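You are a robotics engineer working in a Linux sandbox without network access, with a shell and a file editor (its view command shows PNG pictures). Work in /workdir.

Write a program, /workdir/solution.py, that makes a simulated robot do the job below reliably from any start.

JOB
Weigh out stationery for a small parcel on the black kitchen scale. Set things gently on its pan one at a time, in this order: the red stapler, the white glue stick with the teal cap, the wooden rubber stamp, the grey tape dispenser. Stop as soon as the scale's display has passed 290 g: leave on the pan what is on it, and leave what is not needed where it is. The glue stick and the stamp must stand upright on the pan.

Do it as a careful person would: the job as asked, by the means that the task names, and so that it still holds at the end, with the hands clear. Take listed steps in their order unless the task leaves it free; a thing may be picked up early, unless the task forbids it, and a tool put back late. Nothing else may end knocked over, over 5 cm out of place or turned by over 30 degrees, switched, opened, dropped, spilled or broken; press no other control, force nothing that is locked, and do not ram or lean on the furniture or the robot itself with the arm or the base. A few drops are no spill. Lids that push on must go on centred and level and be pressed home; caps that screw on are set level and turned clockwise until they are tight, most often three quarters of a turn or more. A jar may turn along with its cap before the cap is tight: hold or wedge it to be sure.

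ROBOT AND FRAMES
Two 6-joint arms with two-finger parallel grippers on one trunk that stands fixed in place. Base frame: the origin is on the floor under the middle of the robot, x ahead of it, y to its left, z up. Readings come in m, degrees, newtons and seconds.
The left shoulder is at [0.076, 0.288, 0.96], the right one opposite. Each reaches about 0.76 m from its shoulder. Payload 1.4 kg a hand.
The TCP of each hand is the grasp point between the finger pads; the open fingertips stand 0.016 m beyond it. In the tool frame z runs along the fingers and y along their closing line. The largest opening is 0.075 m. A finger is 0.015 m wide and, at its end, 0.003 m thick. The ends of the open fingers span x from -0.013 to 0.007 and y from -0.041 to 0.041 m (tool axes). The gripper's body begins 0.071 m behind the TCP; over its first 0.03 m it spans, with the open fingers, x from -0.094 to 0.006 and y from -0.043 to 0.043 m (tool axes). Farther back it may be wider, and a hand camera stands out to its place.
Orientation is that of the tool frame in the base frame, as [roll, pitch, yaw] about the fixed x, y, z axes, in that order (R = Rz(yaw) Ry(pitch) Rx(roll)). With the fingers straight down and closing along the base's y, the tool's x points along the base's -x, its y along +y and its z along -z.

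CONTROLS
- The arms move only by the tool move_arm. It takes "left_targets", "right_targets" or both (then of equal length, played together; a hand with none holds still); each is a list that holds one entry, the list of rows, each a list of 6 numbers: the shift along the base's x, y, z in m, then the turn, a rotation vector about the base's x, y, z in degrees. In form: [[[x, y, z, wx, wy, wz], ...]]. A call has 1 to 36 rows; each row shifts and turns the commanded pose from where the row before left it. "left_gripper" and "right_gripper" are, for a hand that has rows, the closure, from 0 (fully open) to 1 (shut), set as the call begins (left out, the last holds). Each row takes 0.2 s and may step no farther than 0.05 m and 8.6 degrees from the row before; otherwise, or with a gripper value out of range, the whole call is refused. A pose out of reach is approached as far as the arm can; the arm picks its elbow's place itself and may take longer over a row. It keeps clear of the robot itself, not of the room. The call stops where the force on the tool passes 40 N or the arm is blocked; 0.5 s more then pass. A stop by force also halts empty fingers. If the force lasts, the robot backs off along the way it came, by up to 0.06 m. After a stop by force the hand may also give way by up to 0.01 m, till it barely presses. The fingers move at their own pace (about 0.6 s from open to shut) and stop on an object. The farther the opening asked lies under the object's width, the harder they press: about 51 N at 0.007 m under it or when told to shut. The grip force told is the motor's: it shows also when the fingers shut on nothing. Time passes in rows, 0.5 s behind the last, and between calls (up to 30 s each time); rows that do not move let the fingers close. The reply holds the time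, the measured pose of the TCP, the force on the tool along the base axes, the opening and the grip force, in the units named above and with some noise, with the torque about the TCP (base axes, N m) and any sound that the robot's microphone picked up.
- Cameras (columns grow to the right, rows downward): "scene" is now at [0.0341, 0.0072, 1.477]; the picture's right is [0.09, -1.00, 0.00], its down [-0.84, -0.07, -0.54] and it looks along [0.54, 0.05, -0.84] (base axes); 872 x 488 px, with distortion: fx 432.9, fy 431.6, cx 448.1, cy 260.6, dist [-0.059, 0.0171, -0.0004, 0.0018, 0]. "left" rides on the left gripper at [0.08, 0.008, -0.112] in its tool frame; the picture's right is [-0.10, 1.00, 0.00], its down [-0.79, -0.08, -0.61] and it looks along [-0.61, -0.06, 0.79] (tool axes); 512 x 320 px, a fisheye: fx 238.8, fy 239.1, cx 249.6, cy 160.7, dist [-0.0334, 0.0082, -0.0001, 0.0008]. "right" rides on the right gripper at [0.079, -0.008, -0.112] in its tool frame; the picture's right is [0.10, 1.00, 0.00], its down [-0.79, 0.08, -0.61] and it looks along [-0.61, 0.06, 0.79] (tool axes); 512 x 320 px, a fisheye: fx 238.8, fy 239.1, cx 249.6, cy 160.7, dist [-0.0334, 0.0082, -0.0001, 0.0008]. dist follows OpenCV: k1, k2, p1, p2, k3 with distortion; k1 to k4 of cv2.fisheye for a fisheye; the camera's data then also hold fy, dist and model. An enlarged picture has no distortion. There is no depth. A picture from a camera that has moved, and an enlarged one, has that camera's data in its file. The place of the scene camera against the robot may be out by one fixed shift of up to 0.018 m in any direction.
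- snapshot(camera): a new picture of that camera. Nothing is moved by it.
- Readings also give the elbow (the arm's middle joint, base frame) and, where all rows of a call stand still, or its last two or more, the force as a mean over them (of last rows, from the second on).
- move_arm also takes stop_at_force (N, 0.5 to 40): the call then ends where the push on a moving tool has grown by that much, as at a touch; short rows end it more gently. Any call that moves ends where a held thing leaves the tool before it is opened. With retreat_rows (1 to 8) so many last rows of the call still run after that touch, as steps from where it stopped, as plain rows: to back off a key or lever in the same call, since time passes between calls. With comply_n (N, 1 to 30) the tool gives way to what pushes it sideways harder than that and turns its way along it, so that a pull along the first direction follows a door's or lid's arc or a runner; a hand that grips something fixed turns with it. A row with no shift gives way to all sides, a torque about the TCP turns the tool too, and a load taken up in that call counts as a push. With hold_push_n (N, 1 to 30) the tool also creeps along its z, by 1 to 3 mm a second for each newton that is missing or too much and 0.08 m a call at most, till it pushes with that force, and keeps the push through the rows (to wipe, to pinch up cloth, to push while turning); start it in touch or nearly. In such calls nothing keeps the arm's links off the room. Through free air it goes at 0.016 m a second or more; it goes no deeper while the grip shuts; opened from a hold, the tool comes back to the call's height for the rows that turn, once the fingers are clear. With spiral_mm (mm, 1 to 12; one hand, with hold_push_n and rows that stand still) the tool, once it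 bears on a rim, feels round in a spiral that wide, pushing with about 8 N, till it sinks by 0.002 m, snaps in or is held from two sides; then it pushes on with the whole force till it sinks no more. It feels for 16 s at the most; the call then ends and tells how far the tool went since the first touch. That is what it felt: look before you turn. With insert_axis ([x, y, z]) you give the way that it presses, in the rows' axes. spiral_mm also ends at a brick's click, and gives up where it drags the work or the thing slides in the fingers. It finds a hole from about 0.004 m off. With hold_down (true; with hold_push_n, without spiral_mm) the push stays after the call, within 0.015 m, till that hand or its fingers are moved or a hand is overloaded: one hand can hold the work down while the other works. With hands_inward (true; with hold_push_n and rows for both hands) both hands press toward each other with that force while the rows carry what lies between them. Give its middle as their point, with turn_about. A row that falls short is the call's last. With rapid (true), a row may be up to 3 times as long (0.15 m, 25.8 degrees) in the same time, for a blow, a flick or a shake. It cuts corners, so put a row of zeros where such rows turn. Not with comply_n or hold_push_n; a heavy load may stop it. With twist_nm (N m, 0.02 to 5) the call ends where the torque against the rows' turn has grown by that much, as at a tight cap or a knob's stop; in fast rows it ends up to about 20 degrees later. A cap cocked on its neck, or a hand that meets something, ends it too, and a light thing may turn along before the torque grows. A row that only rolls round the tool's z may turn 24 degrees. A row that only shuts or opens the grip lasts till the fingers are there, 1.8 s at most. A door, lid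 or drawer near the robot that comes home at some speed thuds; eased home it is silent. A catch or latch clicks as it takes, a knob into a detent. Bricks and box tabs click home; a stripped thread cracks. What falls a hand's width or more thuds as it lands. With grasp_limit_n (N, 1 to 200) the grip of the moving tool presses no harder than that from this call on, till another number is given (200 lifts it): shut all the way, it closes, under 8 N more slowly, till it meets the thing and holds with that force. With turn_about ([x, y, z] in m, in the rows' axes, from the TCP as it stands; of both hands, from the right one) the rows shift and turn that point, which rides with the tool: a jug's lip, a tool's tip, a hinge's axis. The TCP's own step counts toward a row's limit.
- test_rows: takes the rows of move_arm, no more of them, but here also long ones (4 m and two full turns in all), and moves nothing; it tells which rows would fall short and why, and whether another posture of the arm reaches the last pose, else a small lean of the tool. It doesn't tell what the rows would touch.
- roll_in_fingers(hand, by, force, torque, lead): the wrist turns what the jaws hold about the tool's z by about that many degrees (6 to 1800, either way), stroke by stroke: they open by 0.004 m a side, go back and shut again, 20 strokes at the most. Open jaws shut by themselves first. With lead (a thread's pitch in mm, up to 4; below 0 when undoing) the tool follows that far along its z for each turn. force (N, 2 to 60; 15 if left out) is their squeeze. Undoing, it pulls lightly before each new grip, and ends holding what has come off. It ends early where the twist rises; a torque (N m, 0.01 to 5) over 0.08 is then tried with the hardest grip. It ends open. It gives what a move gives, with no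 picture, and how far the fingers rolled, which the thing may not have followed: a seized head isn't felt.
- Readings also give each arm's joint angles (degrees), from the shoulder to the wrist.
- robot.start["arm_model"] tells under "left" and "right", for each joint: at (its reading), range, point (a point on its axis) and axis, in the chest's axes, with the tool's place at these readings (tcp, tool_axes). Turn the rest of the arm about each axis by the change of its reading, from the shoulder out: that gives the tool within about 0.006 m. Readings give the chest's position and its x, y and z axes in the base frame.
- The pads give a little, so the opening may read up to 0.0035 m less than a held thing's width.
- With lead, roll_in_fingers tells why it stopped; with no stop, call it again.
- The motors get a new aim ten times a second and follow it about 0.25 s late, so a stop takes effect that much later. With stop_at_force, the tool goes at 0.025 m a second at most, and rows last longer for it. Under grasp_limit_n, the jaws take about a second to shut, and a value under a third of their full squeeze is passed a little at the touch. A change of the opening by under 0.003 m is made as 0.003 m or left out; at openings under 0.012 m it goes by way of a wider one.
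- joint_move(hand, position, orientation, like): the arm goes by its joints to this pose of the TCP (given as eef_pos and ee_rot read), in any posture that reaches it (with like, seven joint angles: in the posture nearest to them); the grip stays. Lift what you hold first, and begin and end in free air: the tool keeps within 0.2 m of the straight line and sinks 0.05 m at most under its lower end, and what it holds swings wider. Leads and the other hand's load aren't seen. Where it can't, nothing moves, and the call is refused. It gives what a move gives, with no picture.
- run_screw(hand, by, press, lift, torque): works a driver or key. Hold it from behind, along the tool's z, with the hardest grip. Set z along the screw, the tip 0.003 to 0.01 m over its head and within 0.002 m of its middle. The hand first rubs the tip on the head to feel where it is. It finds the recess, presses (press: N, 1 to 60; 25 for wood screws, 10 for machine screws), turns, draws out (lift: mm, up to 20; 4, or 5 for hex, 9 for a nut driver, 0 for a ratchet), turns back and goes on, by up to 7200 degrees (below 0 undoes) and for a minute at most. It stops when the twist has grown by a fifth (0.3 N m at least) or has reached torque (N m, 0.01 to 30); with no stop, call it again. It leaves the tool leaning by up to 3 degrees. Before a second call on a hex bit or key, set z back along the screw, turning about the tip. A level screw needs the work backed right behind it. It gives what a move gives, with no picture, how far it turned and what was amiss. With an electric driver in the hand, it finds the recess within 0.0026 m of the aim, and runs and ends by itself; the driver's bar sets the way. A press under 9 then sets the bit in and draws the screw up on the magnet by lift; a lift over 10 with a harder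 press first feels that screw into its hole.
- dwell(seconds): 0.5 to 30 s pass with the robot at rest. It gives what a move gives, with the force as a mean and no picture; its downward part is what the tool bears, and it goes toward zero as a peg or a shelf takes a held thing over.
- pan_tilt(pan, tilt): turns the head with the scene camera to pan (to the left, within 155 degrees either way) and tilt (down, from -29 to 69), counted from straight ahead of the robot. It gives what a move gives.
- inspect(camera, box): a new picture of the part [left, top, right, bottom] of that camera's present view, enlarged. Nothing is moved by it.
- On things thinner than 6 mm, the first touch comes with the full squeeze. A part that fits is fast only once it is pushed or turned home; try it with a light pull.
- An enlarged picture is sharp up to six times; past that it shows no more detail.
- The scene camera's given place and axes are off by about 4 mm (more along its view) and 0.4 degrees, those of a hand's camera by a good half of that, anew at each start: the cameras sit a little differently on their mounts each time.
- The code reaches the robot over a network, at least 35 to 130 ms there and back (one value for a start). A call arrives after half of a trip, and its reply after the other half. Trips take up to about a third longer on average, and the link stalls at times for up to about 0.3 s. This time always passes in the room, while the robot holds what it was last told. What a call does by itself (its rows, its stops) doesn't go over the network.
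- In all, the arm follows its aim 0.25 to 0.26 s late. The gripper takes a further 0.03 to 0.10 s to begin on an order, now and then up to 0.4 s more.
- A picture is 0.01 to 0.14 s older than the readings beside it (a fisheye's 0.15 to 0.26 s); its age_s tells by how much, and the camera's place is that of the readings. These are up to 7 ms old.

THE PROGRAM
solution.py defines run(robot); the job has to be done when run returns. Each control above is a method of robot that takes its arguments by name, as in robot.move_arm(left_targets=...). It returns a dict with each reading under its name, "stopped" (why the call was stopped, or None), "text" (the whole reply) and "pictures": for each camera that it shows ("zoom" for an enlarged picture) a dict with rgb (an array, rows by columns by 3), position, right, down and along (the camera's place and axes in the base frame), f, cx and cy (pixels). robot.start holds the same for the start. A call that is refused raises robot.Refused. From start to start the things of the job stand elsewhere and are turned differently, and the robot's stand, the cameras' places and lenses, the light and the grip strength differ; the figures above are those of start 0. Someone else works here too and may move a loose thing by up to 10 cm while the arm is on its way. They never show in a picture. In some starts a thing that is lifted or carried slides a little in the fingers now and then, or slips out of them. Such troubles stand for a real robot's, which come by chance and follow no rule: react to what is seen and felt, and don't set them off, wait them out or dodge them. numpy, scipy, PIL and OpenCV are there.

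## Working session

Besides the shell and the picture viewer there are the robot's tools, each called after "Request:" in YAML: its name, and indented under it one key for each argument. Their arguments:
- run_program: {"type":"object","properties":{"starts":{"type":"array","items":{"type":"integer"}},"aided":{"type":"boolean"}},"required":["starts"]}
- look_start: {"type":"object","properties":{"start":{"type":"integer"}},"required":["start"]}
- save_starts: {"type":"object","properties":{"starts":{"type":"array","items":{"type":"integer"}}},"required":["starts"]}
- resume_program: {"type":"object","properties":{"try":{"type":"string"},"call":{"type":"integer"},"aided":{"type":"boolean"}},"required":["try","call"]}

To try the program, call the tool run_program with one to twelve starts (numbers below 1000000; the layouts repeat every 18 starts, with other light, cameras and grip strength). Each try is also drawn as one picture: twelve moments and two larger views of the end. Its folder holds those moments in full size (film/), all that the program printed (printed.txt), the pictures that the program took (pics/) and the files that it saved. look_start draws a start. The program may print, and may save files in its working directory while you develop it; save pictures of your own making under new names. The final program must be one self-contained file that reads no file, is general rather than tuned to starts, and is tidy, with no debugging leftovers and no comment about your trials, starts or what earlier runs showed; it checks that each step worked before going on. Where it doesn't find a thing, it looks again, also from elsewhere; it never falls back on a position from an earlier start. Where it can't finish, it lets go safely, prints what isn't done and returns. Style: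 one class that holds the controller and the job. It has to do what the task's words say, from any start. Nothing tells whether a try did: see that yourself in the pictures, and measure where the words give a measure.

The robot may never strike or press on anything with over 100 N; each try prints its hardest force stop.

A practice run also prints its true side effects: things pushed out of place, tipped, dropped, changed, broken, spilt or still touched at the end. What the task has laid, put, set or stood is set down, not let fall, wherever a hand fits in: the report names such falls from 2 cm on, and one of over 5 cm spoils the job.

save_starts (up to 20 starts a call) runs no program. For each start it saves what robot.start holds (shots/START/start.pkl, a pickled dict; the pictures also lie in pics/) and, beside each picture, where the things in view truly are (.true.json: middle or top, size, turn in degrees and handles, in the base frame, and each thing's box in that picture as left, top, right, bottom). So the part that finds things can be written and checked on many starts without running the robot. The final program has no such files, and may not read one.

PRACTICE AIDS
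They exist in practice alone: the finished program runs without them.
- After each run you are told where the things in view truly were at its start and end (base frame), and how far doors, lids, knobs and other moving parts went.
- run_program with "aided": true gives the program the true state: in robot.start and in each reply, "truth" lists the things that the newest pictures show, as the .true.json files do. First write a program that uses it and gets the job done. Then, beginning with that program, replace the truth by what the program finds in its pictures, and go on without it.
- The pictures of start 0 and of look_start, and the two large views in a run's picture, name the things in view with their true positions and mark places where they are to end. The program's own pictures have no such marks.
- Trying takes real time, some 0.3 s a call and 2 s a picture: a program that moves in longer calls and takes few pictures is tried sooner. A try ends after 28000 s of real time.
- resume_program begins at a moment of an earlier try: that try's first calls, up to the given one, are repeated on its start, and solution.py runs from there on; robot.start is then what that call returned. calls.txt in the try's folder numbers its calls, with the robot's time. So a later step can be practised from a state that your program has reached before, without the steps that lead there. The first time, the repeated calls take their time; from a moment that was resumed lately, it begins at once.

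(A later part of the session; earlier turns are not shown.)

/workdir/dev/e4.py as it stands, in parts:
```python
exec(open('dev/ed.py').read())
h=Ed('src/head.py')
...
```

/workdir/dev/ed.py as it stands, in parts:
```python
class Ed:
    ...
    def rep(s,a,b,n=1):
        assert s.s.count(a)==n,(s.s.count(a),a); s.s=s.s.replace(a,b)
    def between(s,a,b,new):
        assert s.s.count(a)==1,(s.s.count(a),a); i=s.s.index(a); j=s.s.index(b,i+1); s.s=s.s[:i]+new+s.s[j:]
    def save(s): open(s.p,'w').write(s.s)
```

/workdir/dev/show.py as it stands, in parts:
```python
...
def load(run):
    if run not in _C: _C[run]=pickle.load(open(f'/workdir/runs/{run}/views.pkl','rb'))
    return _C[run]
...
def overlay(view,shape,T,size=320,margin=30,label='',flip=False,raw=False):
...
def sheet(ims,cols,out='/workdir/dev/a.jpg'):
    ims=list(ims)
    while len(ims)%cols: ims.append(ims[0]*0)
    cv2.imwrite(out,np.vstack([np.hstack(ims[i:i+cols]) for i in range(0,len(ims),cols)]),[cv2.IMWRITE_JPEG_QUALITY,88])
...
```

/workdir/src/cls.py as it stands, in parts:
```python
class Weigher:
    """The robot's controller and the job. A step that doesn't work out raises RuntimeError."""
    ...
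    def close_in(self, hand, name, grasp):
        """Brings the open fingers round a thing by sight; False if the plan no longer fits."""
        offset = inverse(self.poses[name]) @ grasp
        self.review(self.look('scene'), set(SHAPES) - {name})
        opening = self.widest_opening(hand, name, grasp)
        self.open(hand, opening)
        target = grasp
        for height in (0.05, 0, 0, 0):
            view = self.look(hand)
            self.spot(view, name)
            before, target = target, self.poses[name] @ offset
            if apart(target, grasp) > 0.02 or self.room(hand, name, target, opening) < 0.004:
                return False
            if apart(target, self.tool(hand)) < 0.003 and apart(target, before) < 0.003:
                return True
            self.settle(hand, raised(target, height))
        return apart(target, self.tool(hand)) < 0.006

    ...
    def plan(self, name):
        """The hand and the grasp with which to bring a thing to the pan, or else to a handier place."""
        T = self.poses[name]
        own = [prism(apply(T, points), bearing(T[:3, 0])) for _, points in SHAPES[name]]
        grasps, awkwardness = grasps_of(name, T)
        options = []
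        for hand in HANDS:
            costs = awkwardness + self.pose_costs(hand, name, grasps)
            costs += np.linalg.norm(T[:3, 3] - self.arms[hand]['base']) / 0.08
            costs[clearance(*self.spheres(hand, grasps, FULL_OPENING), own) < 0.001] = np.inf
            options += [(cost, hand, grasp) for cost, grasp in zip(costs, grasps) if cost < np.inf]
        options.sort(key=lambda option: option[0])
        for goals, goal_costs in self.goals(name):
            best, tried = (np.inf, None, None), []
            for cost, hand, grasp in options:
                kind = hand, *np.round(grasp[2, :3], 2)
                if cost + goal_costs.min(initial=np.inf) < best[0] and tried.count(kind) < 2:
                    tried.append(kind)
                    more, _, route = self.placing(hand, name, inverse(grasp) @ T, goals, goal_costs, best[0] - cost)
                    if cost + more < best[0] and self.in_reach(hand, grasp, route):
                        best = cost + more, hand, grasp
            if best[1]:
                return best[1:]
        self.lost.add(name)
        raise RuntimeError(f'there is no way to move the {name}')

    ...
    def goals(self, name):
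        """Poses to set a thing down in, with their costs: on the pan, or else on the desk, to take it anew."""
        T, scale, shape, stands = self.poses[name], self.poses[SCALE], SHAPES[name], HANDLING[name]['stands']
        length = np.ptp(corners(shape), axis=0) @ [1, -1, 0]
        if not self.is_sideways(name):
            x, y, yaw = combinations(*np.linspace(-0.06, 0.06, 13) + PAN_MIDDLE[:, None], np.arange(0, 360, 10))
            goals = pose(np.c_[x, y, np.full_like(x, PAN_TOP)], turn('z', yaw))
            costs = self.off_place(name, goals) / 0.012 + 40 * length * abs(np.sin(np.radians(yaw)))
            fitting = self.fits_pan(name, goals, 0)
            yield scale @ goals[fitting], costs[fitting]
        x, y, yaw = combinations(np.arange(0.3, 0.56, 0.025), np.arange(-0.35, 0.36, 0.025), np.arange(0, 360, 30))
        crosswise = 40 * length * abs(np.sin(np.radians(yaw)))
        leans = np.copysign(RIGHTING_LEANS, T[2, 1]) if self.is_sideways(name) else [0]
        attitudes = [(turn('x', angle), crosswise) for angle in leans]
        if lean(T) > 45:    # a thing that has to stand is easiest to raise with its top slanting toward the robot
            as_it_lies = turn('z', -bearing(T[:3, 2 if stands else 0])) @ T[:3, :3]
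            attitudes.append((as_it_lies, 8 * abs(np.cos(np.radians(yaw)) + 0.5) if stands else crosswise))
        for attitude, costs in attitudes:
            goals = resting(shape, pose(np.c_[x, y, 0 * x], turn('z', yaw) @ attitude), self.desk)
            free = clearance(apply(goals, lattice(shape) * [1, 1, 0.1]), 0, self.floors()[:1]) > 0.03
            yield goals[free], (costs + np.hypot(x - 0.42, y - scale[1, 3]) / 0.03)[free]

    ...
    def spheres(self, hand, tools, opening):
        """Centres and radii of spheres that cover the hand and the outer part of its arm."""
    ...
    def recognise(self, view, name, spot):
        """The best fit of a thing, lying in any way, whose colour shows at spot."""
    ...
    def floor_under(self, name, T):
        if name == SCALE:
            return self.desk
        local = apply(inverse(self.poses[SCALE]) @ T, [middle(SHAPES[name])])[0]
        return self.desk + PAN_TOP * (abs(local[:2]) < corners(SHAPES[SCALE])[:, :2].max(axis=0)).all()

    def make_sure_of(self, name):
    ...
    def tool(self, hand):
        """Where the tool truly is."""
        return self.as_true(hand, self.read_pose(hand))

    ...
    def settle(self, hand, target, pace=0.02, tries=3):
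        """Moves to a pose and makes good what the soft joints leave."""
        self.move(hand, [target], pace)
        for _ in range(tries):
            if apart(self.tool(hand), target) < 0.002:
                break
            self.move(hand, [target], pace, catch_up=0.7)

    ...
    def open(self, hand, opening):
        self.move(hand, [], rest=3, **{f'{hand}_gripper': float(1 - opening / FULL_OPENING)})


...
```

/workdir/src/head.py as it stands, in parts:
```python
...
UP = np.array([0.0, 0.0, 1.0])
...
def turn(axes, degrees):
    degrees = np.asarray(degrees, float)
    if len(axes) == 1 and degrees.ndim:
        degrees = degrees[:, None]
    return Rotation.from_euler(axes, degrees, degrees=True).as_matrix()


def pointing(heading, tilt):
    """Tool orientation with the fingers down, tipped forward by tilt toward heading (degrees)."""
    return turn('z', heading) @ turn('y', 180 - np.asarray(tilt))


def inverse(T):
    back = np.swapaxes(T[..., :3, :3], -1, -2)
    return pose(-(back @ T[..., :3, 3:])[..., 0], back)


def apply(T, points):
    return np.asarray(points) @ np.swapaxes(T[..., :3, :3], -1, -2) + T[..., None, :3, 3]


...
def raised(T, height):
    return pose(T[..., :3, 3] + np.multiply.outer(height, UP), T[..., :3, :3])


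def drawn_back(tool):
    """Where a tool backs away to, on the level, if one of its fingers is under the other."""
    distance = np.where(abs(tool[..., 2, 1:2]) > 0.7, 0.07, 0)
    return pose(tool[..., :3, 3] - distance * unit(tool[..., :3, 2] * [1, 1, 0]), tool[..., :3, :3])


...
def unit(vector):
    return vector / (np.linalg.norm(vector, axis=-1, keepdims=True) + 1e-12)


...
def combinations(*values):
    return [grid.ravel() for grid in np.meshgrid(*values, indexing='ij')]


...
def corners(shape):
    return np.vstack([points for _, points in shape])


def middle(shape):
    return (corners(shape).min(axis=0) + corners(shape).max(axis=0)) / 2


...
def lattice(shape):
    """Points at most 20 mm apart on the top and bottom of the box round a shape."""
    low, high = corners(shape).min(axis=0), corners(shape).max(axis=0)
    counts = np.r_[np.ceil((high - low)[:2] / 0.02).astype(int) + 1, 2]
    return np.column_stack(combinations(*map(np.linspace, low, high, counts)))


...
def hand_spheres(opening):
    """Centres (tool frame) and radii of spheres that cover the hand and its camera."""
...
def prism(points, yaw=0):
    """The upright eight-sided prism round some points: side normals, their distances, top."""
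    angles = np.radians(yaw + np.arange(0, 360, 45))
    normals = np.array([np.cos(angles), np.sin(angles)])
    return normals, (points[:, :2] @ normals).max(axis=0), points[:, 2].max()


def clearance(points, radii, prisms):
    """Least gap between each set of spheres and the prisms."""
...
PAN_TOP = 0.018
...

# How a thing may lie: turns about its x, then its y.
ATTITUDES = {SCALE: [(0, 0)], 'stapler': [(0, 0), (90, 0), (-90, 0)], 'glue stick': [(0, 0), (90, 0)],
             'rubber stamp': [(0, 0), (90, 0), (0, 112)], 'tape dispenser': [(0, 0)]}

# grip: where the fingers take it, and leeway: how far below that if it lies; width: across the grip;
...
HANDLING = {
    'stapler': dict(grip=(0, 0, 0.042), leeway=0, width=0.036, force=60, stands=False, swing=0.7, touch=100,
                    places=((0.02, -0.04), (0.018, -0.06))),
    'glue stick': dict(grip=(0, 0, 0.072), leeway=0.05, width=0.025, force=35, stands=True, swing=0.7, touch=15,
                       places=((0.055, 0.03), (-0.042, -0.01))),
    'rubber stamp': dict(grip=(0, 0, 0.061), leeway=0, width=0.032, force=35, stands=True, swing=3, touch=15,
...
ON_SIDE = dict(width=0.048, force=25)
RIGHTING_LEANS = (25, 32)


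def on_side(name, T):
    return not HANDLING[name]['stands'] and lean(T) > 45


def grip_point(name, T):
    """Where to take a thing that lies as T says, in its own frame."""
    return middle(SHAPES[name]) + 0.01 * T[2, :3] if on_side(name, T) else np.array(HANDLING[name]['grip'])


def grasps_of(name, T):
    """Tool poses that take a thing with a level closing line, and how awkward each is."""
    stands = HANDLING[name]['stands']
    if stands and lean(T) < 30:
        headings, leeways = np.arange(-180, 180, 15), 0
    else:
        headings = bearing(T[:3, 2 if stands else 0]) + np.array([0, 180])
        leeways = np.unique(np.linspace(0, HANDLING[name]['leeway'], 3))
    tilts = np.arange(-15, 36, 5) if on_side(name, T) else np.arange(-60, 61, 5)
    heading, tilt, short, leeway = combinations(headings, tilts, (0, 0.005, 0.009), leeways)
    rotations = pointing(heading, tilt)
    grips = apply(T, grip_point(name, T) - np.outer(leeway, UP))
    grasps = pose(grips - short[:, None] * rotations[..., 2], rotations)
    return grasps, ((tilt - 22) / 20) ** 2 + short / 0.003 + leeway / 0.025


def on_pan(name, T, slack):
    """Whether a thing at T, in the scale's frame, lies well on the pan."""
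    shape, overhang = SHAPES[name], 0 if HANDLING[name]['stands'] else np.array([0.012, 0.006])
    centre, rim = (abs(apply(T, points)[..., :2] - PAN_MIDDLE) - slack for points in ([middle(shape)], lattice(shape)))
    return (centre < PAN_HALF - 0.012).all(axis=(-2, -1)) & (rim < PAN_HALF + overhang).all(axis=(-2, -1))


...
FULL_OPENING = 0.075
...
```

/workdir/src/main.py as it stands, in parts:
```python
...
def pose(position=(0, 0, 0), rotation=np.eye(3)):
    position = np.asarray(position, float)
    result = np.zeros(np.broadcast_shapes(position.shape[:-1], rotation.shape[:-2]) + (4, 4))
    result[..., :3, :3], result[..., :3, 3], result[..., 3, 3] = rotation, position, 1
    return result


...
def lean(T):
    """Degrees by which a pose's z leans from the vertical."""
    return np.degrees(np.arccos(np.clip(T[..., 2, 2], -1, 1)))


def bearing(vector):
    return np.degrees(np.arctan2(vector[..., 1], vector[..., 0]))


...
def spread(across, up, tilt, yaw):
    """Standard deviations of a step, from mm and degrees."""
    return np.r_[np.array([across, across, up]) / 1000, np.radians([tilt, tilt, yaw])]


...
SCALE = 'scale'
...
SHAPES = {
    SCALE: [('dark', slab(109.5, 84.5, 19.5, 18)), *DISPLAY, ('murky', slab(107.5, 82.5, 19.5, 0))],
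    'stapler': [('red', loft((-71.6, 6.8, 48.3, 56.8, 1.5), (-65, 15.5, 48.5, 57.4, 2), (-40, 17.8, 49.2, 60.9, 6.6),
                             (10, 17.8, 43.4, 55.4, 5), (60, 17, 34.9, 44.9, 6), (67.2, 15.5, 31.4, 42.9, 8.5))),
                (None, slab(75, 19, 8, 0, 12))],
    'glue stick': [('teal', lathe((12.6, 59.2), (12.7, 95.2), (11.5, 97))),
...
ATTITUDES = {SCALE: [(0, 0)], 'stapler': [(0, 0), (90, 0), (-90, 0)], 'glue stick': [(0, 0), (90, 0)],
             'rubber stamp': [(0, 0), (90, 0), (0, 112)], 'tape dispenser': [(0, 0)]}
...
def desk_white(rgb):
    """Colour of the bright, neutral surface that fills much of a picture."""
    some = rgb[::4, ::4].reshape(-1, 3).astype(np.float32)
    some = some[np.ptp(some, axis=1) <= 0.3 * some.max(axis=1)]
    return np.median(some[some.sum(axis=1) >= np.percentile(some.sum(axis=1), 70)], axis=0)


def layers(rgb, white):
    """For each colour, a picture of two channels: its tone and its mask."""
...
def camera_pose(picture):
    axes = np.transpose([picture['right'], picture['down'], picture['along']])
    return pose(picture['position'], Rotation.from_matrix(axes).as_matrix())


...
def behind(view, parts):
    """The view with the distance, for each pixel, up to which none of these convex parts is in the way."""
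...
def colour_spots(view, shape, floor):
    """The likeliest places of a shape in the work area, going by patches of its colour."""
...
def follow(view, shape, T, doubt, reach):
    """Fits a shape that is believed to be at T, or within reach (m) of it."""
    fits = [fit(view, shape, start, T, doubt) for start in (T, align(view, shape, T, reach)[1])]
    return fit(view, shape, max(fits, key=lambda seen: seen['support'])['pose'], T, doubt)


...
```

View /workdir/runs/023_start340042/film.png

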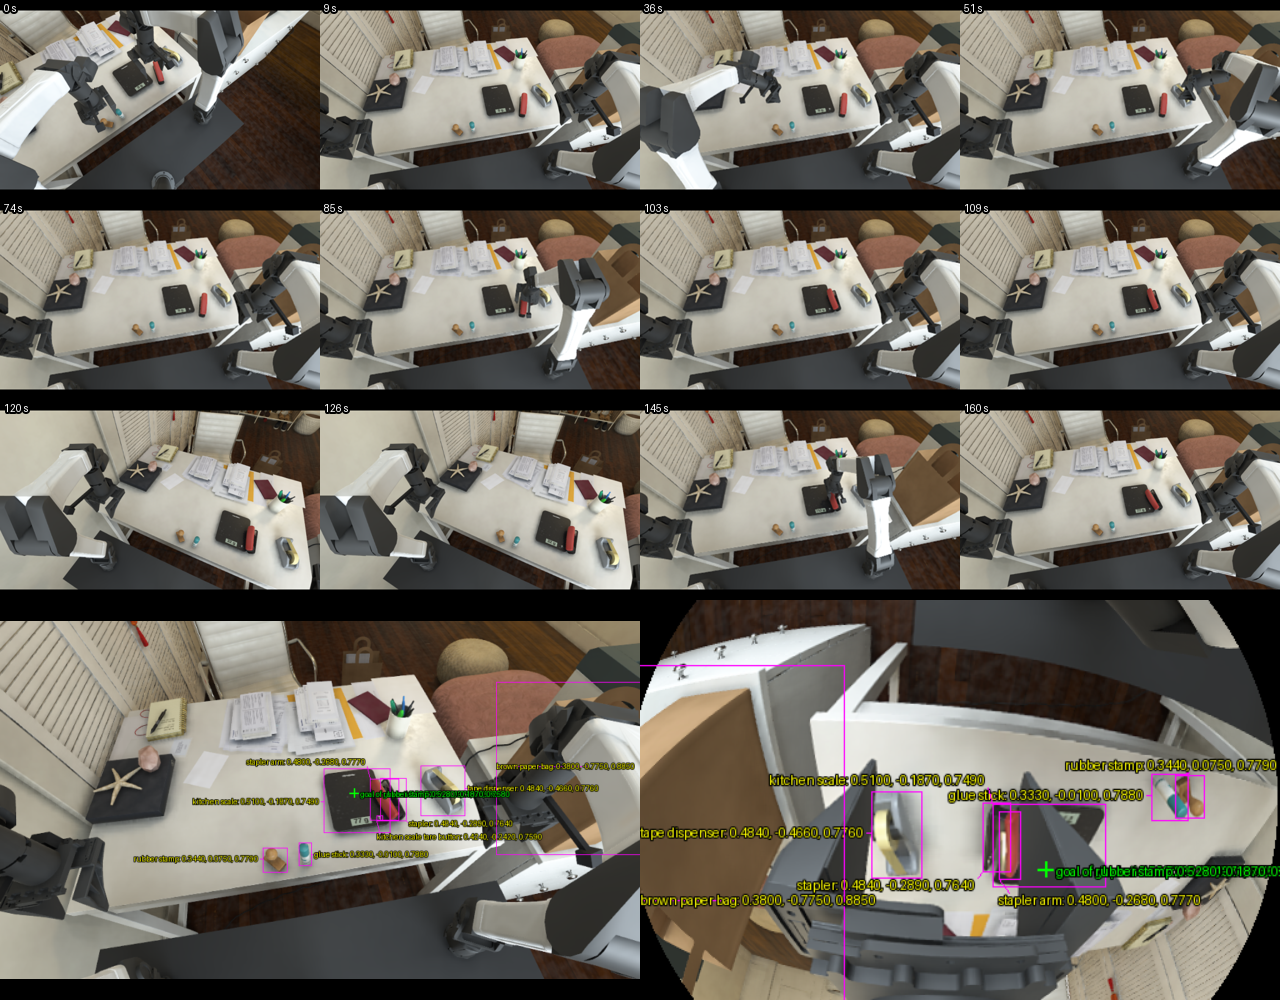

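```bash
cd /workdir; ls runs/023_start340042/pics | tail -80 | tr '\n' ' '; sed -n 135,200p runs/023_start340042/calls.txt | cut -c1-100; cat dev/show.py; cat dev/plantest.py
```

```text
088_zoom.json 088_zoom.png 090_scene.json 090_scene.png 091_zoom.json 091_zoom.png 092_zoom.json 092_zoom.png 093_zoom.json 093_zoom.png 094_zoom.json 094_zoom.png 095_zoom.json 095_zoom.png 097_scene.json 097_scene.png 098_zoom.json 098_zoom.png 099_zoom.json 099_zoom.png 101_scene.json 101_scene.png 102_zoom.json 102_zoom.png 103_zoom.json 103_zoom.png 104_zoom.json 104_zoom.png 105_zoom.json 105_zoom.png 106_zoom.json 106_zoom.png 108_scene.json 108_scene.png 109_zoom.json 109_zoom.png 110_zoom.json 110_zoom.png 112_scene.json 112_scene.png 113_zoom.json 113_zoom.png 114_zoom.json 114_zoom.png 115_zoom.json 115_zoom.png 116_zoom.json 116_zoom.png 117_zoom.json 117_zoom.png 119_scene.json 119_scene.png 120_zoom.json 120_zoom.png 121_zoom.json 121_zoom.png 123_scene.json 123_scene.png 124_zoom.json 124_zoom.png 127_zoom.json 127_zoom.png 129_zoom.json 129_zoom.png 135_zoom.json 135_zoom.png 138_zoom.json 138_zoom.png 144_zoom.json 144_zoom.png 145_zoom.json 145_zoom.png 146_zoom.json 146_zoom.png 152_zoom.json 152_zoom.png 153_zoom.json 153_zoom.png 154_zoom.json 154_zoom.png 135 159.0 s inspect
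136 159.2 s inspect
137 159.8 s inspect
import pickle,sys,glob
exec(open('/workdir/src/head.py').read())
np.set_printoptions(precision=1,suppress=True,linewidth=200)
_C={}
def load(run):
    if run not in _C: _C[run]=pickle.load(open(f'/workdir/runs/{run}/views.pkl','rb'))
    return _C[run]
def view_of(run,rec):
    v=dict(load(run)[0][rec['id']]); v['rgb']=cv2.imdecode(v['rgb'],1); v['layers']=layers(v['rgb'],desk_white(v['rgb']))
    v['camera']=rec['camera']; v['free']=cv2.imdecode(rec['free'],-1).astype('f')/1000; return v
def overlay(view,shape,T,size=320,margin=30,label='',flip=False,raw=False):
    P,n,c,ok=outline(view,shape,T); uv=project(view,P); d,cl=edges(view,uv,n,c,3)
    a=project(view,apply(T,corners(shape))); lo,hi=a.min(0)-margin,a.max(0)+margin; mid=(lo+hi)/2; k=size/(hi-lo).max()
    if flip: k=-k
    M=np.array([[k,0,size/2-k*mid[0]],[0,k,size/2-k*mid[1]]]); im=cv2.warpAffine(view['rgb'][:,:,::-1].copy(),M,(size,size),flags=cv2.INTER_CUBIC)
    for p,o,dd,w in zip(uv@M[:,:2].T+M[:,2],ok,d,cl):
        col=(255,0,0) if not o else (0,255,0) if (w>0.4 and abs(dd)<1.2) else (0,255,255) if w>0.4 else (255,0,255)
        if not raw: cv2.circle(im,(int(p[0]*8),int(p[1]*8)),8,col,-1,cv2.LINE_AA,shift=3)
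    cv2.putText(im,label,(2,12),0,0.42,(0,0,0),3); cv2.putText(im,label,(2,12),0,0.42,(255,255,255),1)
    return im
def sheet(ims,cols,out='/workdir/dev/a.jpg'):
    ims=list(ims)
    while len(ims)%cols: ims.append(ims[0]*0)
    cv2.imwrite(out,np.vstack([np.hstack(ims[i:i+cols]) for i in range(0,len(ims),cols)]),[cv2.IMWRITE_JPEG_QUALITY,88])
if __name__=='__main__':
    ims=[]
    for a in sys.argv[1:]:
        run,what,ids=a.split(':')
        for i in map(int,ids.split(',')):
            rec=[r for r in load(run)[1] if r['id']==i and what in r['what']][0]; v=view_of(run,rec)
            ims.append(overlay(v,rec['shape'],rec['pose'],size=400,label='%s #%d %.2f'%(run,i,rec['match']),flip=v['name']!='scene'))
    sheet(ims,4)
import pickle,json,time,sys
exec(open('src/head.py').read()+open('src/cls.py').read())
np.set_printoptions(precision=3,suppress=True,linewidth=200)
class Fake:
    Refused=KeyError
    def __init__(s,st): s.start=pickle.load(open(f'shots/{st}/start.pkl','rb'))
    def test_rows(s,**k): return {'text':''}
def world(st):
    T={}
    for c in ['scene','left','right']:
        for t in json.load(open(f'shots/{st}/pics/000_{c}.true.json'))['things']: T[t['name']]=t
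    w=Weigher(Fake(st)); w.desk=.74; w.lost=set(); w.head=pose((0.03,0,1.477))
    w.poses={n:pose([*T[n]['centre'][:2],.74],turn('z',T[n]['yaw'])) for n in ORDER}
    w.poses[SCALE]=pose([*T['kitchen scale']['centre'][:2],.74])
    return w
def describe(w,hand,T):
    z=T[:3,2]; y=T[:3,1]; head=bearing(np.cross(y,UP)); f=turn('z',head)[:,0]
    return 'h%4.0f t%3.0f s%.1f'%(head,np.degrees(np.arctan2(z@f,-z[2])),w.strain(hand,T,0))
def bring(w,name,verbose=True,limit=4):
    out=[]
    for trip in range(limit):
        t=time.time()
        try: hand,grasp=w.plan(name)
        except RuntimeError as e: out.append('FAIL '+name); return False,out
        t=time.time()-t
        w.hold=inverse(grasp)@w.poses[name]
        goal,route=w.plan_carrying(hand,name,None)
        low=apply(route@w.hold,corners(SHAPES[name]))[...,2].min(1)-w.desk
        w.poses[name]=goal; L=inverse(w.poses[SCALE])@goal
        out.append('%s %s>%s (%3.0f,%3.0f,%4.0f) z%2.0f %.1fs'%(hand[0],describe(w,hand,grasp),describe(w,hand,goal@inverse(w.hold)),L[0,3]*1e3,L[1,3]*1e3,bearing(L[:3,0]),low.max()*1e3,t))
        if w.is_placed(name): return True,out
    out.append('LOOP '+name); return False,out
if __name__=='__main__':
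  for st in map(int,sys.argv[1:]) if sys.argv[1:] else range(18):
    w=world(st); o=[]
    for n in ORDER[:3]:
        w.begun.append(n); o+=bring(w,n)[1]
    print('%2d'%st,' | '.join(o),[len(w.viewpoints(h,w.poses[SCALE][:3,3])) for h in HANDS],flush=True)
```

```bash
cd /workdir; python3 - <<'E'
import cv2,numpy as np,glob
ims=[]
for n in ['072','073','074','088','129','135','138','144','145','146','153','154']:
    f=glob.glob(f'runs/023_start340042/pics/{n}_zoom.png')
    if not f: print('no',n); continue
    im=cv2.imread(f[0]); h,w=im.shape[:2]; k=400/max(h,w); im=cv2.resize(im,None,fx=k,fy=k,interpolation=cv2.INTER_AREA)
    c=np.zeros((400,400,3),np.uint8); c[:im.shape[0],:im.shape[1]]=im; cv2.putText(c,n,(3,15),0,0.5,(0,255,255),1); ims.append(c)
while len(ims)%4: ims.append(ims[0]*0)
cv2.imwrite('dev/a.jpg',np.vstack([np.hstack(ims[i:i+4]) for i in range(0,len(ims),4)]))
E
ls runs/023_start340042/pics | grep png | sed -n 30,60p | tr '\n' ' '
```

```text
no 074
061_zoom.png 065_zoom.png 071_zoom.png 072_zoom.png 073_zoom.png 080_zoom.png 081_zoom.png 082_zoom.png 083_zoom.png 084_zoom.png 086_scene.png 087_zoom.png 088_zoom.png 090_scene.png 091_zoom.png 092_zoom.png 093_zoom.png 094_zoom.png 095_zoom.png 097_scene.png 098_zoom.png 099_zoom.png 101_scene.png 102_zoom.png 103_zoom.png 104_zoom.png 105_zoom.png 106_zoom.png 108_scene.png 109_zoom.png 110_zoom.png 
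```

View /workdir/dev/a.jpg

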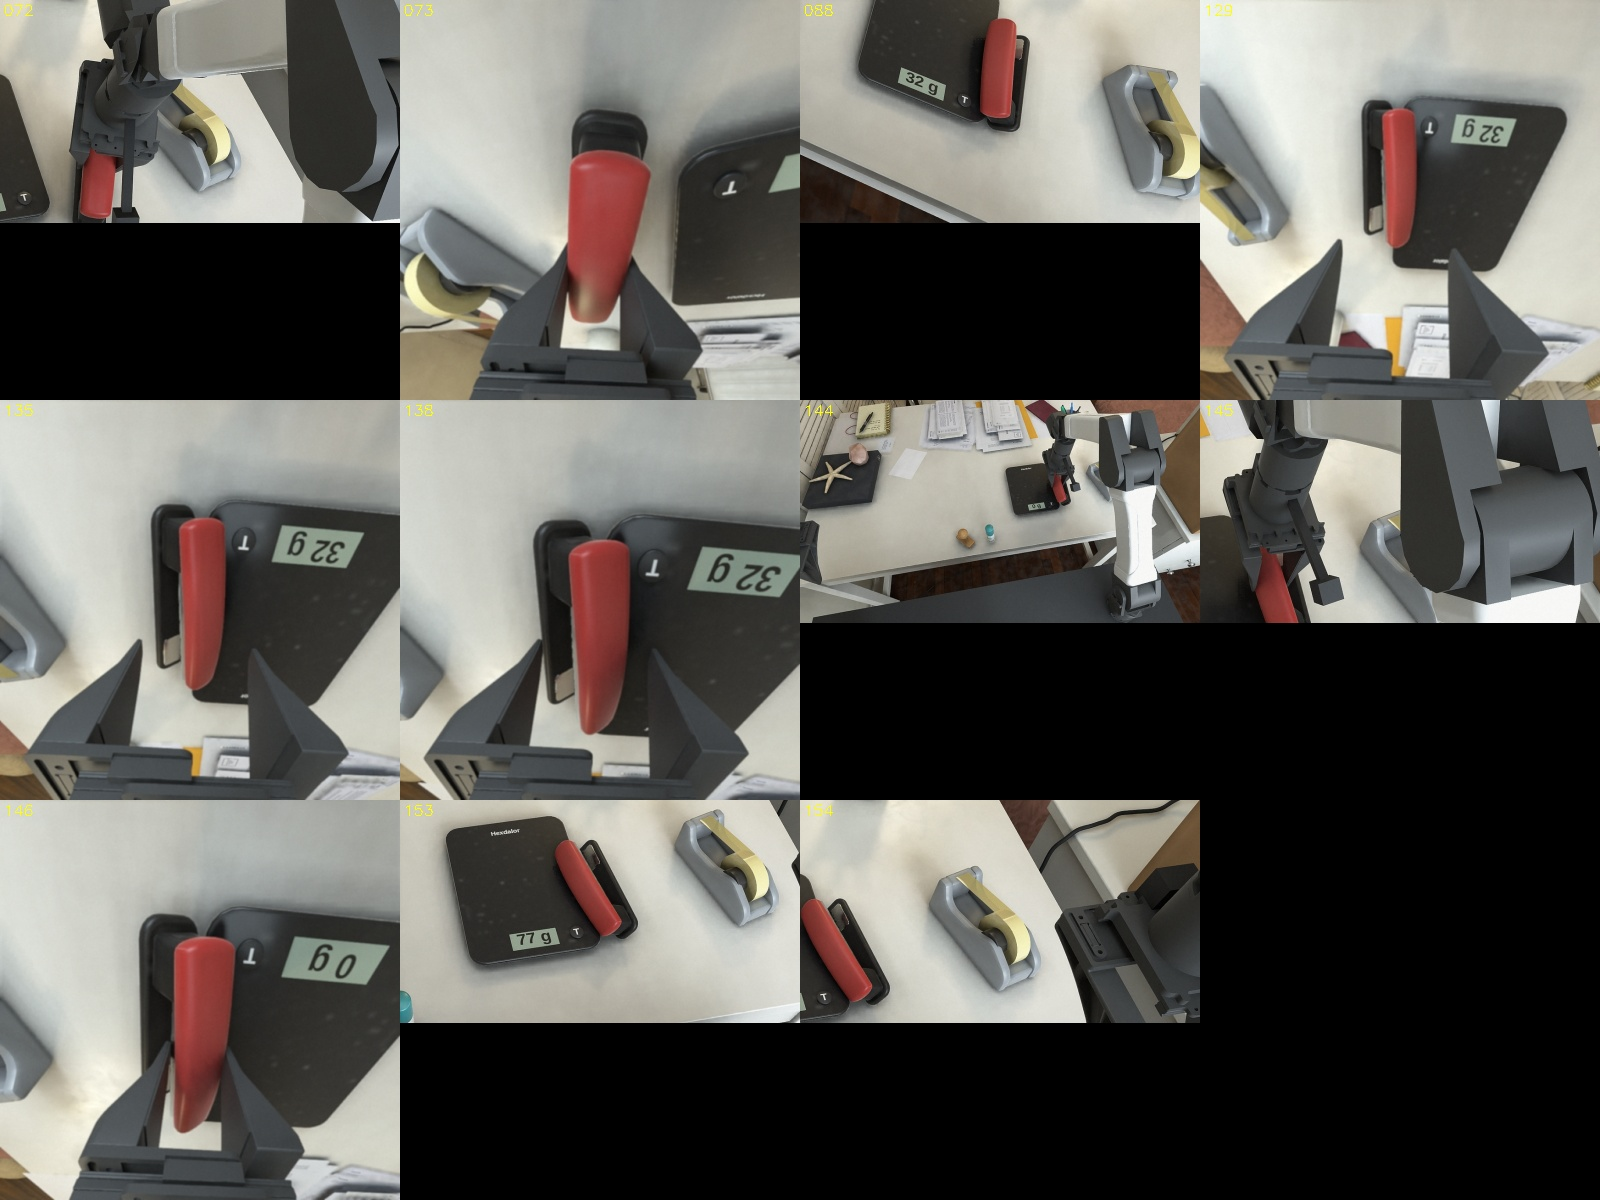

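```bash
cd /workdir; cat runs/023_start340042/pics/153_zoom.json; echo; cat > dev/prop.py <<'E'
import json,sys,pickle
exec(open('/workdir/dev/show.py').read().split("if __name__")[0]); exec(open('/workdir/src/cls.py').read())
D='/workdir/runs/023_start340042/pics/'
def vw(n):
    j=json.load(open(D+n+'_zoom.json')); rgb=cv2.imread(D+n+'_zoom.png')[:,:,::-1].copy()
    j=j.get('camera',j) if isinstance(j.get('camera'),dict) else j
    return behind(dict(name='scene',camera=camera_pose(j),f=j['f'],centre=np.array([j['cx'],j['cy']]),rgb=rgb,layers=layers(rgb,desk_white(rgb)),robot=[]),[])
w=Weigher.__new__(Weigher); w.desk=.74; w.poses={}; w.lost=set()
v=vw('153'); s=follow(v,SHAPES[SCALE],pose((.51,-.187,.74)),spread(15,15,.7,10),.03); print(s['pose'][:3,3]*1e3,s['match'])
w.poses[SCALE]=s['pose']; w.desk=s['pose'][2,3]
ims=[]
for n in sys.argv[1:]:
    v=vw(n); spots=colour_spots(v,SHAPES['stapler'],w.desk)
    if not len(spots): print(n,'none'); continue
    spot=spots[np.argmin(np.linalg.norm(spots-[.48,-.28,.76],axis=1))]
    o=[]
    for att in (0,90,-90,30,-30,45,-45,55,-55,65,-65):
        ATTITUDES['stapler']=[(att,0)]
        seen=w.recognise(v,'stapler',spot); T=seen['pose']
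        o.append('%d:m%.2f s%.0f y%.0f l%.0f'%(att,seen['match'],seen['support'],bearing(T[:3,0]),lean(T)))
        if att in (0,55,90): ims.append(overlay(v,SHAPES['stapler'],T,260,label=n+' '+o[-1]))
    print(n,' | '.join(o))
sheet(ims,6)
E
python3 dev/prop.py 081 088 092 099 110 114 153
```

```text
{"position": [0.0318, -0.0137, 1.4755], "right": [-0.1733, -0.9849, 0.0], "down": [-0.836, 0.1471, -0.5286], "along": [0.5206, -0.0916, -0.8488], "f": 1419.4, "cx": 128.2, "cy": 258.9, "age_s": 0.046}
[ 507.5 -179.1  745.6] 0.7343582123993682
081 0:m0.45 s68 y-1 l0 | 90:m0.43 s65 y174 l90 | -90:m0.80 s121 y9 l52 | 30:m0.88 s133 y177 l50 | -30:m0.81 s122 y8 l52 | 45:m0.89 s134 y178 l45 | -45:m0.61 s92 y4 l45 | 55:m0.74 s112 y177 l54 | -55:m0.62 s93 y5 l55 | 65:m0.90 s135 y178 l48 | -65:m0.81 s123 y9 l52
088 0:m0.88 s133 y178 l44 | 90:m0.42 s64 y173 l90 | -90:m0.78 s117 y9 l53 | 30:m0.88 s133 y177 l49 | -30:m0.79 s119 y8 l53 | 45:m0.89 s135 y178 l45 | -45:m0.60 s91 y4 l45 | 55:m0.82 s124 y177 l55 | -55:m0.66 s100 y5 l55 | 65:m0.90 s135 y178 l48 | -65:m0.79 s119 y8 l52
092 0:m0.57 s38 y-177 l0 | 90:m0.92 s58 y178 l55 | -90:m0.88 s55 y9 l57 | 30:m0.92 s59 y177 l52 | -30:m0.87 s55 y8 l52 | 45:m0.88 s57 y178 l45 | -45:m0.72 s43 y5 l45 | 55:m0.88 s56 y177 l55 | -55:m0.75 s44 y5 l55 | 65:m0.62 s38 y177 l64 | -65:m0.89 s56 y9 l55
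099 0:m0.88 s133 y178 l44 | 90:m0.42 s64 y173 l90 | -90:m0.78 s117 y9 l53 | 30:m0.88 s133 y177 l49 | -30:m0.79 s119 y8 l53 | 45:m0.89 s134 y178 l45 | -45:m0.61 s91 y4 l45 | 55:m0.82 s124 y177 l55 | -55:m0.66 s100 y5 l55 | 65:m0.89 s135 y178 l48 | -65:m0.79 s119 y9 l52
110 0:m0.88 s133 y178 l45 | 90:m0.42 s64 y173 l90 | -90:m0.77 s117 y9 l53 | 30:m0.88 s132 y177 l50 | -30:m0.79 s119 y8 l53 | 45:m0.89 s134 y178 l45 | -45:m0.79 s119 y8 l54 | 55:m0.82 s124 y177 l55 | -55:m0.67 s100 y5 l55 | 65:m0.89 s135 y178 l49 | -65:m0.79 s119 y8 l52
114 0:m0.58 s39 y-176 l0 | 90:m0.91 s58 y178 l54 | -90:m0.88 s55 y9 l57 | 30:m0.56 s33 y-5 l30 | -30:m0.87 s55 y8 l53 | 45:m0.76 s49 y177 l45 | -45:m0.70 s42 y4 l45 | 55:m0.89 s56 y177 l55 | -55:m0.74 s44 y5 l55 | 65:m0.63 s38 y177 l64 | -65:m0.89 s56 y9 l54
153 0:m0.38 s57 y8 l0 | 90:m0.90 s135 y-173 l62 | -90:m0.81 s123 y19 l63 | 30:m0.89 s134 y-174 l63 | -30:m0.81 s123 y18 l63 | 45:m0.89 s134 y-174 l64 | -45:m0.82 s123 y18 l65 | 55:m0.81 s123 y-173 l56 | -55:m0.68 s103 y15 l56 | 65:m0.86 s130 y-174 l64 | -65:m0.68 s103 y17 l64
```

```bash
cd /workdir; cat dev/ed.py; grep -n "lean(T) > 45\|on_side\|floor_under\|grasps_of" src/head.py src/cls.py; python3 - <<'E'
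exec(open('dev/ed.py').read())
h=Ed('src/head.py')
h.rep('''def drawn_back(tool):''','''def drawn_up(tool, distance):
    """A tool moved upward between the faces of its pads, so that they pass what lies between them."""
    return pose(tool[:3, 3] + distance * unit(UP - tool[2, 1] * tool[:3, 1]), tool[:3, :3])


def drawn_back(tool):''')
h.rep('''# How a thing may lie: turns about its x, then its y.
ATTITUDES = {SCALE: [(0, 0)], 'stapler': [(0, 0), (90, 0), (-90, 0)], 'glue stick': [(0, 0), (90, 0)],
             'rubber stamp': [(0, 0), (90, 0), (0, 112)], 'tape dispenser': [(0, 0)]}
''','''# How a thing may lie: turns about its x, then its y. The stapler can also rest propped on the scale's edge.
ATTITUDES = {SCALE: [(0, 0)], 'stapler': [(roll, 0) for roll in (0, 45, -45, 55, -55, 65, -65, 90, -90)],
             'glue stick': [(0, 0), (90, 0)], 'rubber stamp': [(0, 0), (90, 0), (0, 112)], 'tape dispenser': [(0, 0)]}
''')
h.rep('''RIGHTING_LEANS = (25, 32)
''','''RIGHTING_LEANS = (25, 32)
TIPPED = 38     # lean from which on a thing doesn't come back onto its base by itself
''')
h.rep("and lean(T) > 45\n","and lean(T) > TIPPED\n")
h.between('def grasps_of(name, T):','def on_pan(','''def grasps_of(name, T):
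    """Tool poses that take a thing squarely, and how awkward each is."""
    headings, leeways, tilts = (0, 180), 0, np.arange(-60, 61, 5)
    if on_side(name, T):
        frame, tilts = T @ pose(rotation=turn('x', -np.copysign(90, T[2, 1]))), np.arange(-15, 36, 5)
    elif not HANDLING[name]['stands']:
        frame = T
    elif lean(T) < 30:
        frame, headings = pose(rotation=turn('z', bearing(T[:3, 0]))), np.arange(-180, 180, 15)
    else:
        frame = pose(rotation=turn('z', bearing(T[:3, 2])))
        leeways = np.unique(np.linspace(0, HANDLING[name]['leeway'], 3))
    heading, tilt, short, leeway = combinations(headings, tilts, (0, 0.005, 0.009), leeways)
    within, rotations = inverse(frame) @ T, pointing(heading, tilt)
    grips = apply(within, grip_point(name, T) - np.outer(leeway, UP))
    grasps = pose(grips - short[:, None] * rotations[..., 2], rotations)
    centres, radii = hand_spheres(FULL_OPENING)
    free = clearance(apply(grasps, centres), radii, [prism(apply(within, part)) for _, part in SHAPES[name]]) > 0.001
    return frame @ grasps[free], (((tilt - 22) / 20) ** 2 + short / 0.003 + leeway / 0.025)[free]


''')
h.save()
c=Ed('src/cls.py')
c.rep('''        own = [prism(apply(T, points), bearing(T[:3, 0])) for _, points in SHAPES[name]]
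''','')
c.rep('''            costs[clearance(*self.spheres(hand, grasps, FULL_OPENING), own) < 0.001] = np.inf
''','')
c.rep("self.settle(hand, raised(target, height))","self.settle(hand, drawn_up(target, height))")
c.rep("        if lean(T) > 45:    # a thing","        if lean(T) > TIPPED:    # a thing")
c.rep('''        local = apply(inverse(self.poses[SCALE]) @ T, [middle(SHAPES[name])])[0]
        return self.desk + PAN_TOP * (abs(local[:2]) < corners(SHAPES[SCALE])[:, :2].max(axis=0)).all()
''','''        points = apply(inverse(self.poses[SCALE]) @ T, lattice(SHAPES[name]))
        foot = points[points[:, 2] < points[:, 2].min() + 0.012].mean(axis=0)
        return self.desk + PAN_TOP * (abs(foot) < corners(SHAPES[SCALE]).max(axis=0))[:2].all()
''')
c.save()
E
sed -n '/^def grasps_of/,/^def on_pan/p' src/head.py; python3 dev/plantest.py
```

```text
class Ed:
    def __init__(s,p): s.p=p; s.s=open(p).read()
    def rep(s,a,b,n=1):
        assert s.s.count(a)==n,(s.s.count(a),a); s.s=s.s.replace(a,b)
    def between(s,a,b,new):
        assert s.s.count(a)==1,(s.s.count(a),a); i=s.s.index(a); j=s.s.index(b,i+1); s.s=s.s[:i]+new+s.s[j:]
    def save(s): open(s.p,'w').write(s.s)
src/head.py:270:def on_side(name, T):
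src/head.py:271:    return not HANDLING[name]['stands'] and lean(T) > 45
src/head.py:276:    return middle(SHAPES[name]) + 0.01 * T[2, :3] if on_side(name, T) else np.array(HANDLING[name]['grip'])
src/head.py:279:def grasps_of(name, T):
src/head.py:287:    tilts = np.arange(-15, 36, 5) if on_side(name, T) else np.arange(-60, 61, 5)
src/cls.py:87:        return abs(self.hold[1, 2]) > 0.7 if self.held == name else on_side(name, self.poses[name])
src/cls.py:154:        empty = self.read_display('scene') if self.floor_under(self.held, goal) > self.desk else None
src/cls.py:186:            floor = self.floor_under(self.held, self.poses[self.held])
src/cls.py:204:        grasps, awkwardness = grasps_of(name, T)
src/cls.py:249:        if lean(T) > 45:    # a thing that has to stand is easiest to raise with its top slanting toward the robot
src/cls.py:460:            if self.floor_under(name, slid) == floor:
src/cls.py:464:    def floor_under(self, name, T):
def grasps_of(name, T):
    """Tool poses that take a thing squarely, and how awkward each is."""
    headings, leeways, tilts = (0, 180), 0, np.arange(-60, 61, 5)
    if on_side(name, T):
        frame, tilts = T @ pose(rotation=turn('x', -np.copysign(90, T[2, 1]))), np.arange(-15, 36, 5)
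    elif not HANDLING[name]['stands']:
        frame = T
    elif lean(T) < 30:
        frame, headings = pose(rotation=turn('z', bearing(T[:3, 0]))), np.arange(-180, 180, 15)
    else:
        frame = pose(rotation=turn('z', bearing(T[:3, 2])))
        leeways = np.unique(np.linspace(0, HANDLING[name]['leeway'], 3))
    heading, tilt, short, leeway = combinations(headings, tilts, (0, 0.005, 0.009), leeways)
    within, rotations = inverse(frame) @ T, pointing(heading, tilt)
    grips = apply(within, grip_point(name, T) - np.outer(leeway, UP))
    grasps = pose(grips - short[:, None] * rotations[..., 2], rotations)
    centres, radii = hand_spheres(FULL_OPENING)
    free = clearance(apply(grasps, centres), radii, [prism(apply(within, part)) for _, part in SHAPES[name]]) > 0.001
    return frame @ grasps[free], (((tilt - 22) / 20) ** 2 + short / 0.003 + leeway / 0.025)[free]


def on_pan(name, T, slack):
 0 r h -47 t 40 s0.0>h  -0 t 40 s0.0 ( 18,-50, 180) z37 0.1s | r h  41 t 45 s0.0>h  30 t 45 s0.1 ( 28, 20,-150) z37 0.9s | l h -32 t 50 s0.0>h -75 t 50 s0.0 (-32, 40,  90) z37 0.4s [6, 6]
 1 r h -24 t 30 s0.0>h  -0 t 30 s0.0 ( 18,-40, 180) z37 0.1s | r h -19 t 40 s0.0>h   0 t 40 s0.0 ( 58, 30, 120) z37 0.4s | r h  54 t 30 s0.0>h  35 t 30 s0.0 (-12, 40,-160) z37 0.3s [6, 6]
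 2 r h  84 t 20 s0.0>h  -0 t 20 s0.1 ( 18,-40, 180) z37 0.1s | l h -84 t 45 s0.0>h -45 t 45 s0.0 ( 58, 30,-120) z37 0.4s | l h -79 t 35 s0.0>h -65 t 35 s0.0 (-12, 40,  40) z37 0.2s [6, 6]
 3 r h  44 t 25 s0.0>h  -0 t 25 s0.0 ( 18,-40, 180) z37 0.0s | l h -37 t 45 s0.0>h -40 t 45 s0.0 ( 58, 30, 110) z37 0.4s | l h  63 t 30 s0.0>h -20 t 30 s0.0 (-12, 40, 160) z37 0.2s [6, 6]
 4 r h -20 t 20 s0.0>h  -0 t 20 s0.0 ( 18,-40, 180) z37 0.0s | r h  59 t 30 s0.0>h  50 t 30 s0.0 ( 58, 30,-130) z37 0.3s | r h  12 t 25 s0.0>h -30 t 25 s0.0 (-12, 40,   0) z37 0.3s [6, 6]
 5 r h  70 t 30 s0.0>h  10 t 30 s0.7 ( 18,-40,-170) z37 0.1s | l h -31 t 50 s0.0>h -30 t 50 s0.3 ( 48, 40,   0) z37 0.7s | l h  47 t 40 s0.0>h -10 t 40 s0.0 (-12, 50, 170) z37 0.3s [6, 6]
 6 r h  82 t 25 s0.0>h  -0 t 25 s1.4 ( 18,-40,   0) z37 0.1s | l h -15 t 55 s0.0>h -20 t 55 s0.0 ( 58, 30, 130) z37 0.5s | l h -76 t 40 s0.0>h -60 t 40 s0.0 (-12, 40,   0) z37 0.2s [6, 6]
 7 r h   0 t 20 s0.0>h   0 t 20 s0.0 ( 18,-40,   0) z37 0.0s | r h  49 t 25 s0.0>h  50 t 25 s0.0 ( 58, 30,-160) z38 0.2s | l h -68 t 35 s0.0>h -40 t 35 s0.0 (-12, 40, 140) z37 0.2s [6, 6]
 8 r h -24 t 20 s0.0>h   0 t 20 s0.0 ( 18,-40,   0) z37 0.1s | l h -93 t 30 s0.0>h -75 t 30 s0.0 ( 58, 30,  90) z37 0.3s | l h -67 t 35 s0.1>h -60 t 35 s0.0 (-12, 40,   0) z37 0.2s [6, 6]
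 9 r h -48 t 20 s0.0>h  -0 t 20 s0.0 ( 18,-40, 180) z37 0.1s | r h -12 t 25 s0.0>h -10 t 25 s0.0 ( 58, 30,  80) z37 0.2s | l h -93 t 40 s0.0>h -60 t 40 s0.0 (-12, 40,   0) z38 0.3s [6, 6]
10 r h  82 t 20 s0.0>h   0 t 20 s0.0 ( 18,-40,   0) z37 0.1s | l h -56 t 40 s0.0>h -50 t 40 s0.0 ( 58, 30, 130) z37 0.3s | l h  72 t 30 s0.0>h -10 t 30 s0.0 (-12, 40, -10) z37 0.2s [6, 6]
11 r h  52 t 20 s0.0>h  -0 t 20 s0.0 ( 18,-40, 180) z37 0.0s | r h  39 t 35 s0.0>h  35 t 35 s0.0 ( 58, 30, 140) z37 0.5s | l h -89 t 30 s0.0>h -10 t 30 s0.0 (-12, 40, 170) z37 0.2s [6, 6]
12 r h -25 t 20 s0.0>h  -0 t 20 s0.0 ( 18,-40, 180) z37 0.1s | l h -82 t 35 s0.0>h -65 t 35 s0.0 ( 58, 30,-170) z37 0.3s | l h -43 t 25 s0.0>h -20 t 25 s0.0 (-12, 40, 160) z37 0.2s [6, 6]
13 r h -12 t 25 s0.0>h  -0 t 25 s0.0 ( 18,-40,   0) z37 0.1s | l h -33 t 45 s0.0>h -35 t 45 s0.0 ( 58, 30,  70) z37 0.4s | l h -82 t 30 s0.0>h -30 t 30 s0.0 (-12, 40,   0) z37 0.2s [6, 6]
14 r h  63 t 30 s0.0>h  10 t 30 s0.0 ( 18,-40,-170) z37 0.1s | l h -54 t 40 s0.0>h -60 t 40 s0.0 ( 58, 30,-150) z37 0.3s | l h   9 t 25 s0.0>h -10 t 25 s0.0 (-12, 40, 170) z37 0.2s [6, 6]
15 r h  70 t 20 s0.0>h  -0 t 20 s0.0 ( 18,-40, 180) z37 0.1s | l h -39 t 40 s0.0>h -35 t 40 s0.0 ( 58, 30,-140) z37 0.3s | l h -74 t 25 s0.0>h -30 t 25 s0.0 (-12, 40,   0) z37 0.2s [6, 6]
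16 r h -11 t 40 s0.0>h  -0 t 40 s0.3 ( 18,-50, 180) z38 0.1s | l h -49 t 60 s0.0>h -30 t 60 s0.4 ( 48, 30,  90) z37 0.7s | l h   1 t 40 s0.0>h -10 t 40 s1.4 (-12, 50, 170) z37 0.3s [6, 6]
17 r h -18 t 20 s0.0>h   0 t 20 s0.0 ( 18,-40,   0) z37 0.1s | r h  49 t 30 s0.0>h  45 t 30 s0.0 ( 58, 30,  90) z37 0.2s | r h  37 t 25 s0.0>h -30 t 25 s0.0 (-12, 40,   0) z37 0.3s [6, 6]
```

Request:
save_starts:
  starts: [340042]

```text
shots/340042: start.pkl, pics/000_scene.true.json, pics/000_right.true.json, pics/000_left.true.json
```

```bash
cd /workdir; cat dev/plantest2.py; python3 - <<'E'
import pickle
s=pickle.load(open('shots/340042/start.pkl','rb')); print(s.keys()); print({k:(v if k!='rgb' else v.shape) for k,v in s['pictures']['left'].items()})
E
```

```text
import sys
mode=sys.argv[1]; N=int(sys.argv[2]); verbose=len(sys.argv)>3
sys.argv=sys.argv[:1]
exec(open('dev/plantest.py').read().split("if __name__")[0])
def clear(w,name,T,gap=0.01,scale=True):
    P=apply(T,lattice(SHAPES[name]))
    obs=w.obstacles(name)[3:]+(w.floors()[:1] if scale else [])
    P=P.copy(); P[:,2]=np.minimum(P[:,2],w.desk+0.01) if scale else P[:,2]
    return clearance(P,0,obs)>gap and P[:,0].min()>0.235 and P[:,1].min()>-0.55
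def placed(w,names):
    for n in names:
        w.begun.append(n); w.poses[n]=w.poses[SCALE]@pose([*HANDLING[n]['places'][0],PAN_TOP])
res=[]
for i in range(N):
    rng=np.random.default_rng(i); st=i%18; w=world(st)
    if mode=='moved':
        k=rng.integers(3); name=ORDER[k]; placed(w,ORDER[:k]); T0=w.poses[name]
        while True:
            a=rng.uniform(0,360); T=pose(T0[:3,3]+turn('z',a)[:,0]*rng.uniform(0.04,0.1),turn('z',rng.uniform(-30,30))@T0[:3,:3])
            if clear(w,name,T,0.02): break
    elif mode=='scale':
        T0=w.poses[SCALE]; name=None
        for _ in range(999):
            a=rng.uniform(0,360); w.poses[SCALE]=pose(T0[:3,3]+turn('z',a)[:,0]*rng.uniform(0.04,0.1),turn('z',rng.uniform(-20,20)))
            if all(clear(w,n,w.poses[n]) for n in ORDER): break
        o=[];ok=True
        for n in ORDER[:3]:
            w.begun.append(n); a,b=bring(w,n); o+=b; ok&=a
        res.append((ok,len(o)-2))
        if not ok or verbose: print(i,st,w.poses[SCALE][:2,3],' | '.join(o),flush=True)
        continue
    else:
        k={'glue':1,'stamp':2,'stapler':0}[mode.split('_')[0]]; name=ORDER[k]; placed(w,ORDER[:k]); T0=w.poses[name]
        while True:
            att=ATTITUDES[name][rng.integers(1,len(ATTITUDES[name]))]; R=turn('z',rng.uniform(0,360))@turn('xy',att)
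            if mode.endswith('_pan'):
                c=apply(w.poses[SCALE],[[rng.uniform(-.06,.08),rng.uniform(-.02,.07),0]])[0]
                T=resting(SHAPES[name],pose(c-R@middle(SHAPES[name]),R),w.desk+PAN_TOP)
                if clear(w,name,T,0.002,False): break
            else:
                c=T0[:3,3]+(w.poses[SCALE][:3,3]-T0[:3,3])*rng.uniform(0,.8)+np.r_[rng.normal(0,.04,2),0]
                T=resting(SHAPES[name],pose(c-R@middle(SHAPES[name]),R),w.desk)
                if clear(w,name,T,0.002): break
    w.poses[name]=T; w.begun.append(name)
    ok,o=bring(w,name); res.append((ok,len(o)))
    if not ok or verbose: print(i,st,name,T[:2,3],'yaw %.0f'%bearing(T[:3,2 if lean(T)>45 and HANDLING[name]['stands'] else 0]),'sc',w.poses[SCALE][:2,3],' | '.join(o),flush=True)
res=np.array(res); print(mode,'ok',res[:,0].mean(),'legs',np.bincount(res[res[:,0]==1,1]))
dict_keys(['stopped', 'text', 'clock', 'left_eef_pos', 'left_ee_rot', 'left_force', 'left_torque', 'left_grip_width', 'left_grip_force', 'left_joint angles', 'left_elbow', 'right_eef_pos', 'right_ee_rot', 'right_force', 'right_torque', 'right_grip_width', 'right_grip_force', 'right_joint angles', 'right_elbow', 'chest position', 'chest axes', 'head pan, tilt', 'pictures', 'arm_model'])
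{'position': array([0.193 , 0.0319, 1.0534]), 'right': array([ 0.101 ,  0.9949, -0.0035]), 'down': array([ 0.7807, -0.0771,  0.6201]), 'along': array([ 0.6167, -0.0653, -0.7845]), 'f': 238.8, 'cx': 249.6, 'cy': 160.7, 'fy': 239.1, 'dist': array([-0.0334,  0.0082, -0.0001,  0.0008]), 'model': 'fisheye', 'age_s': 0.211, 'rgb': (320, 512, 3)}
```

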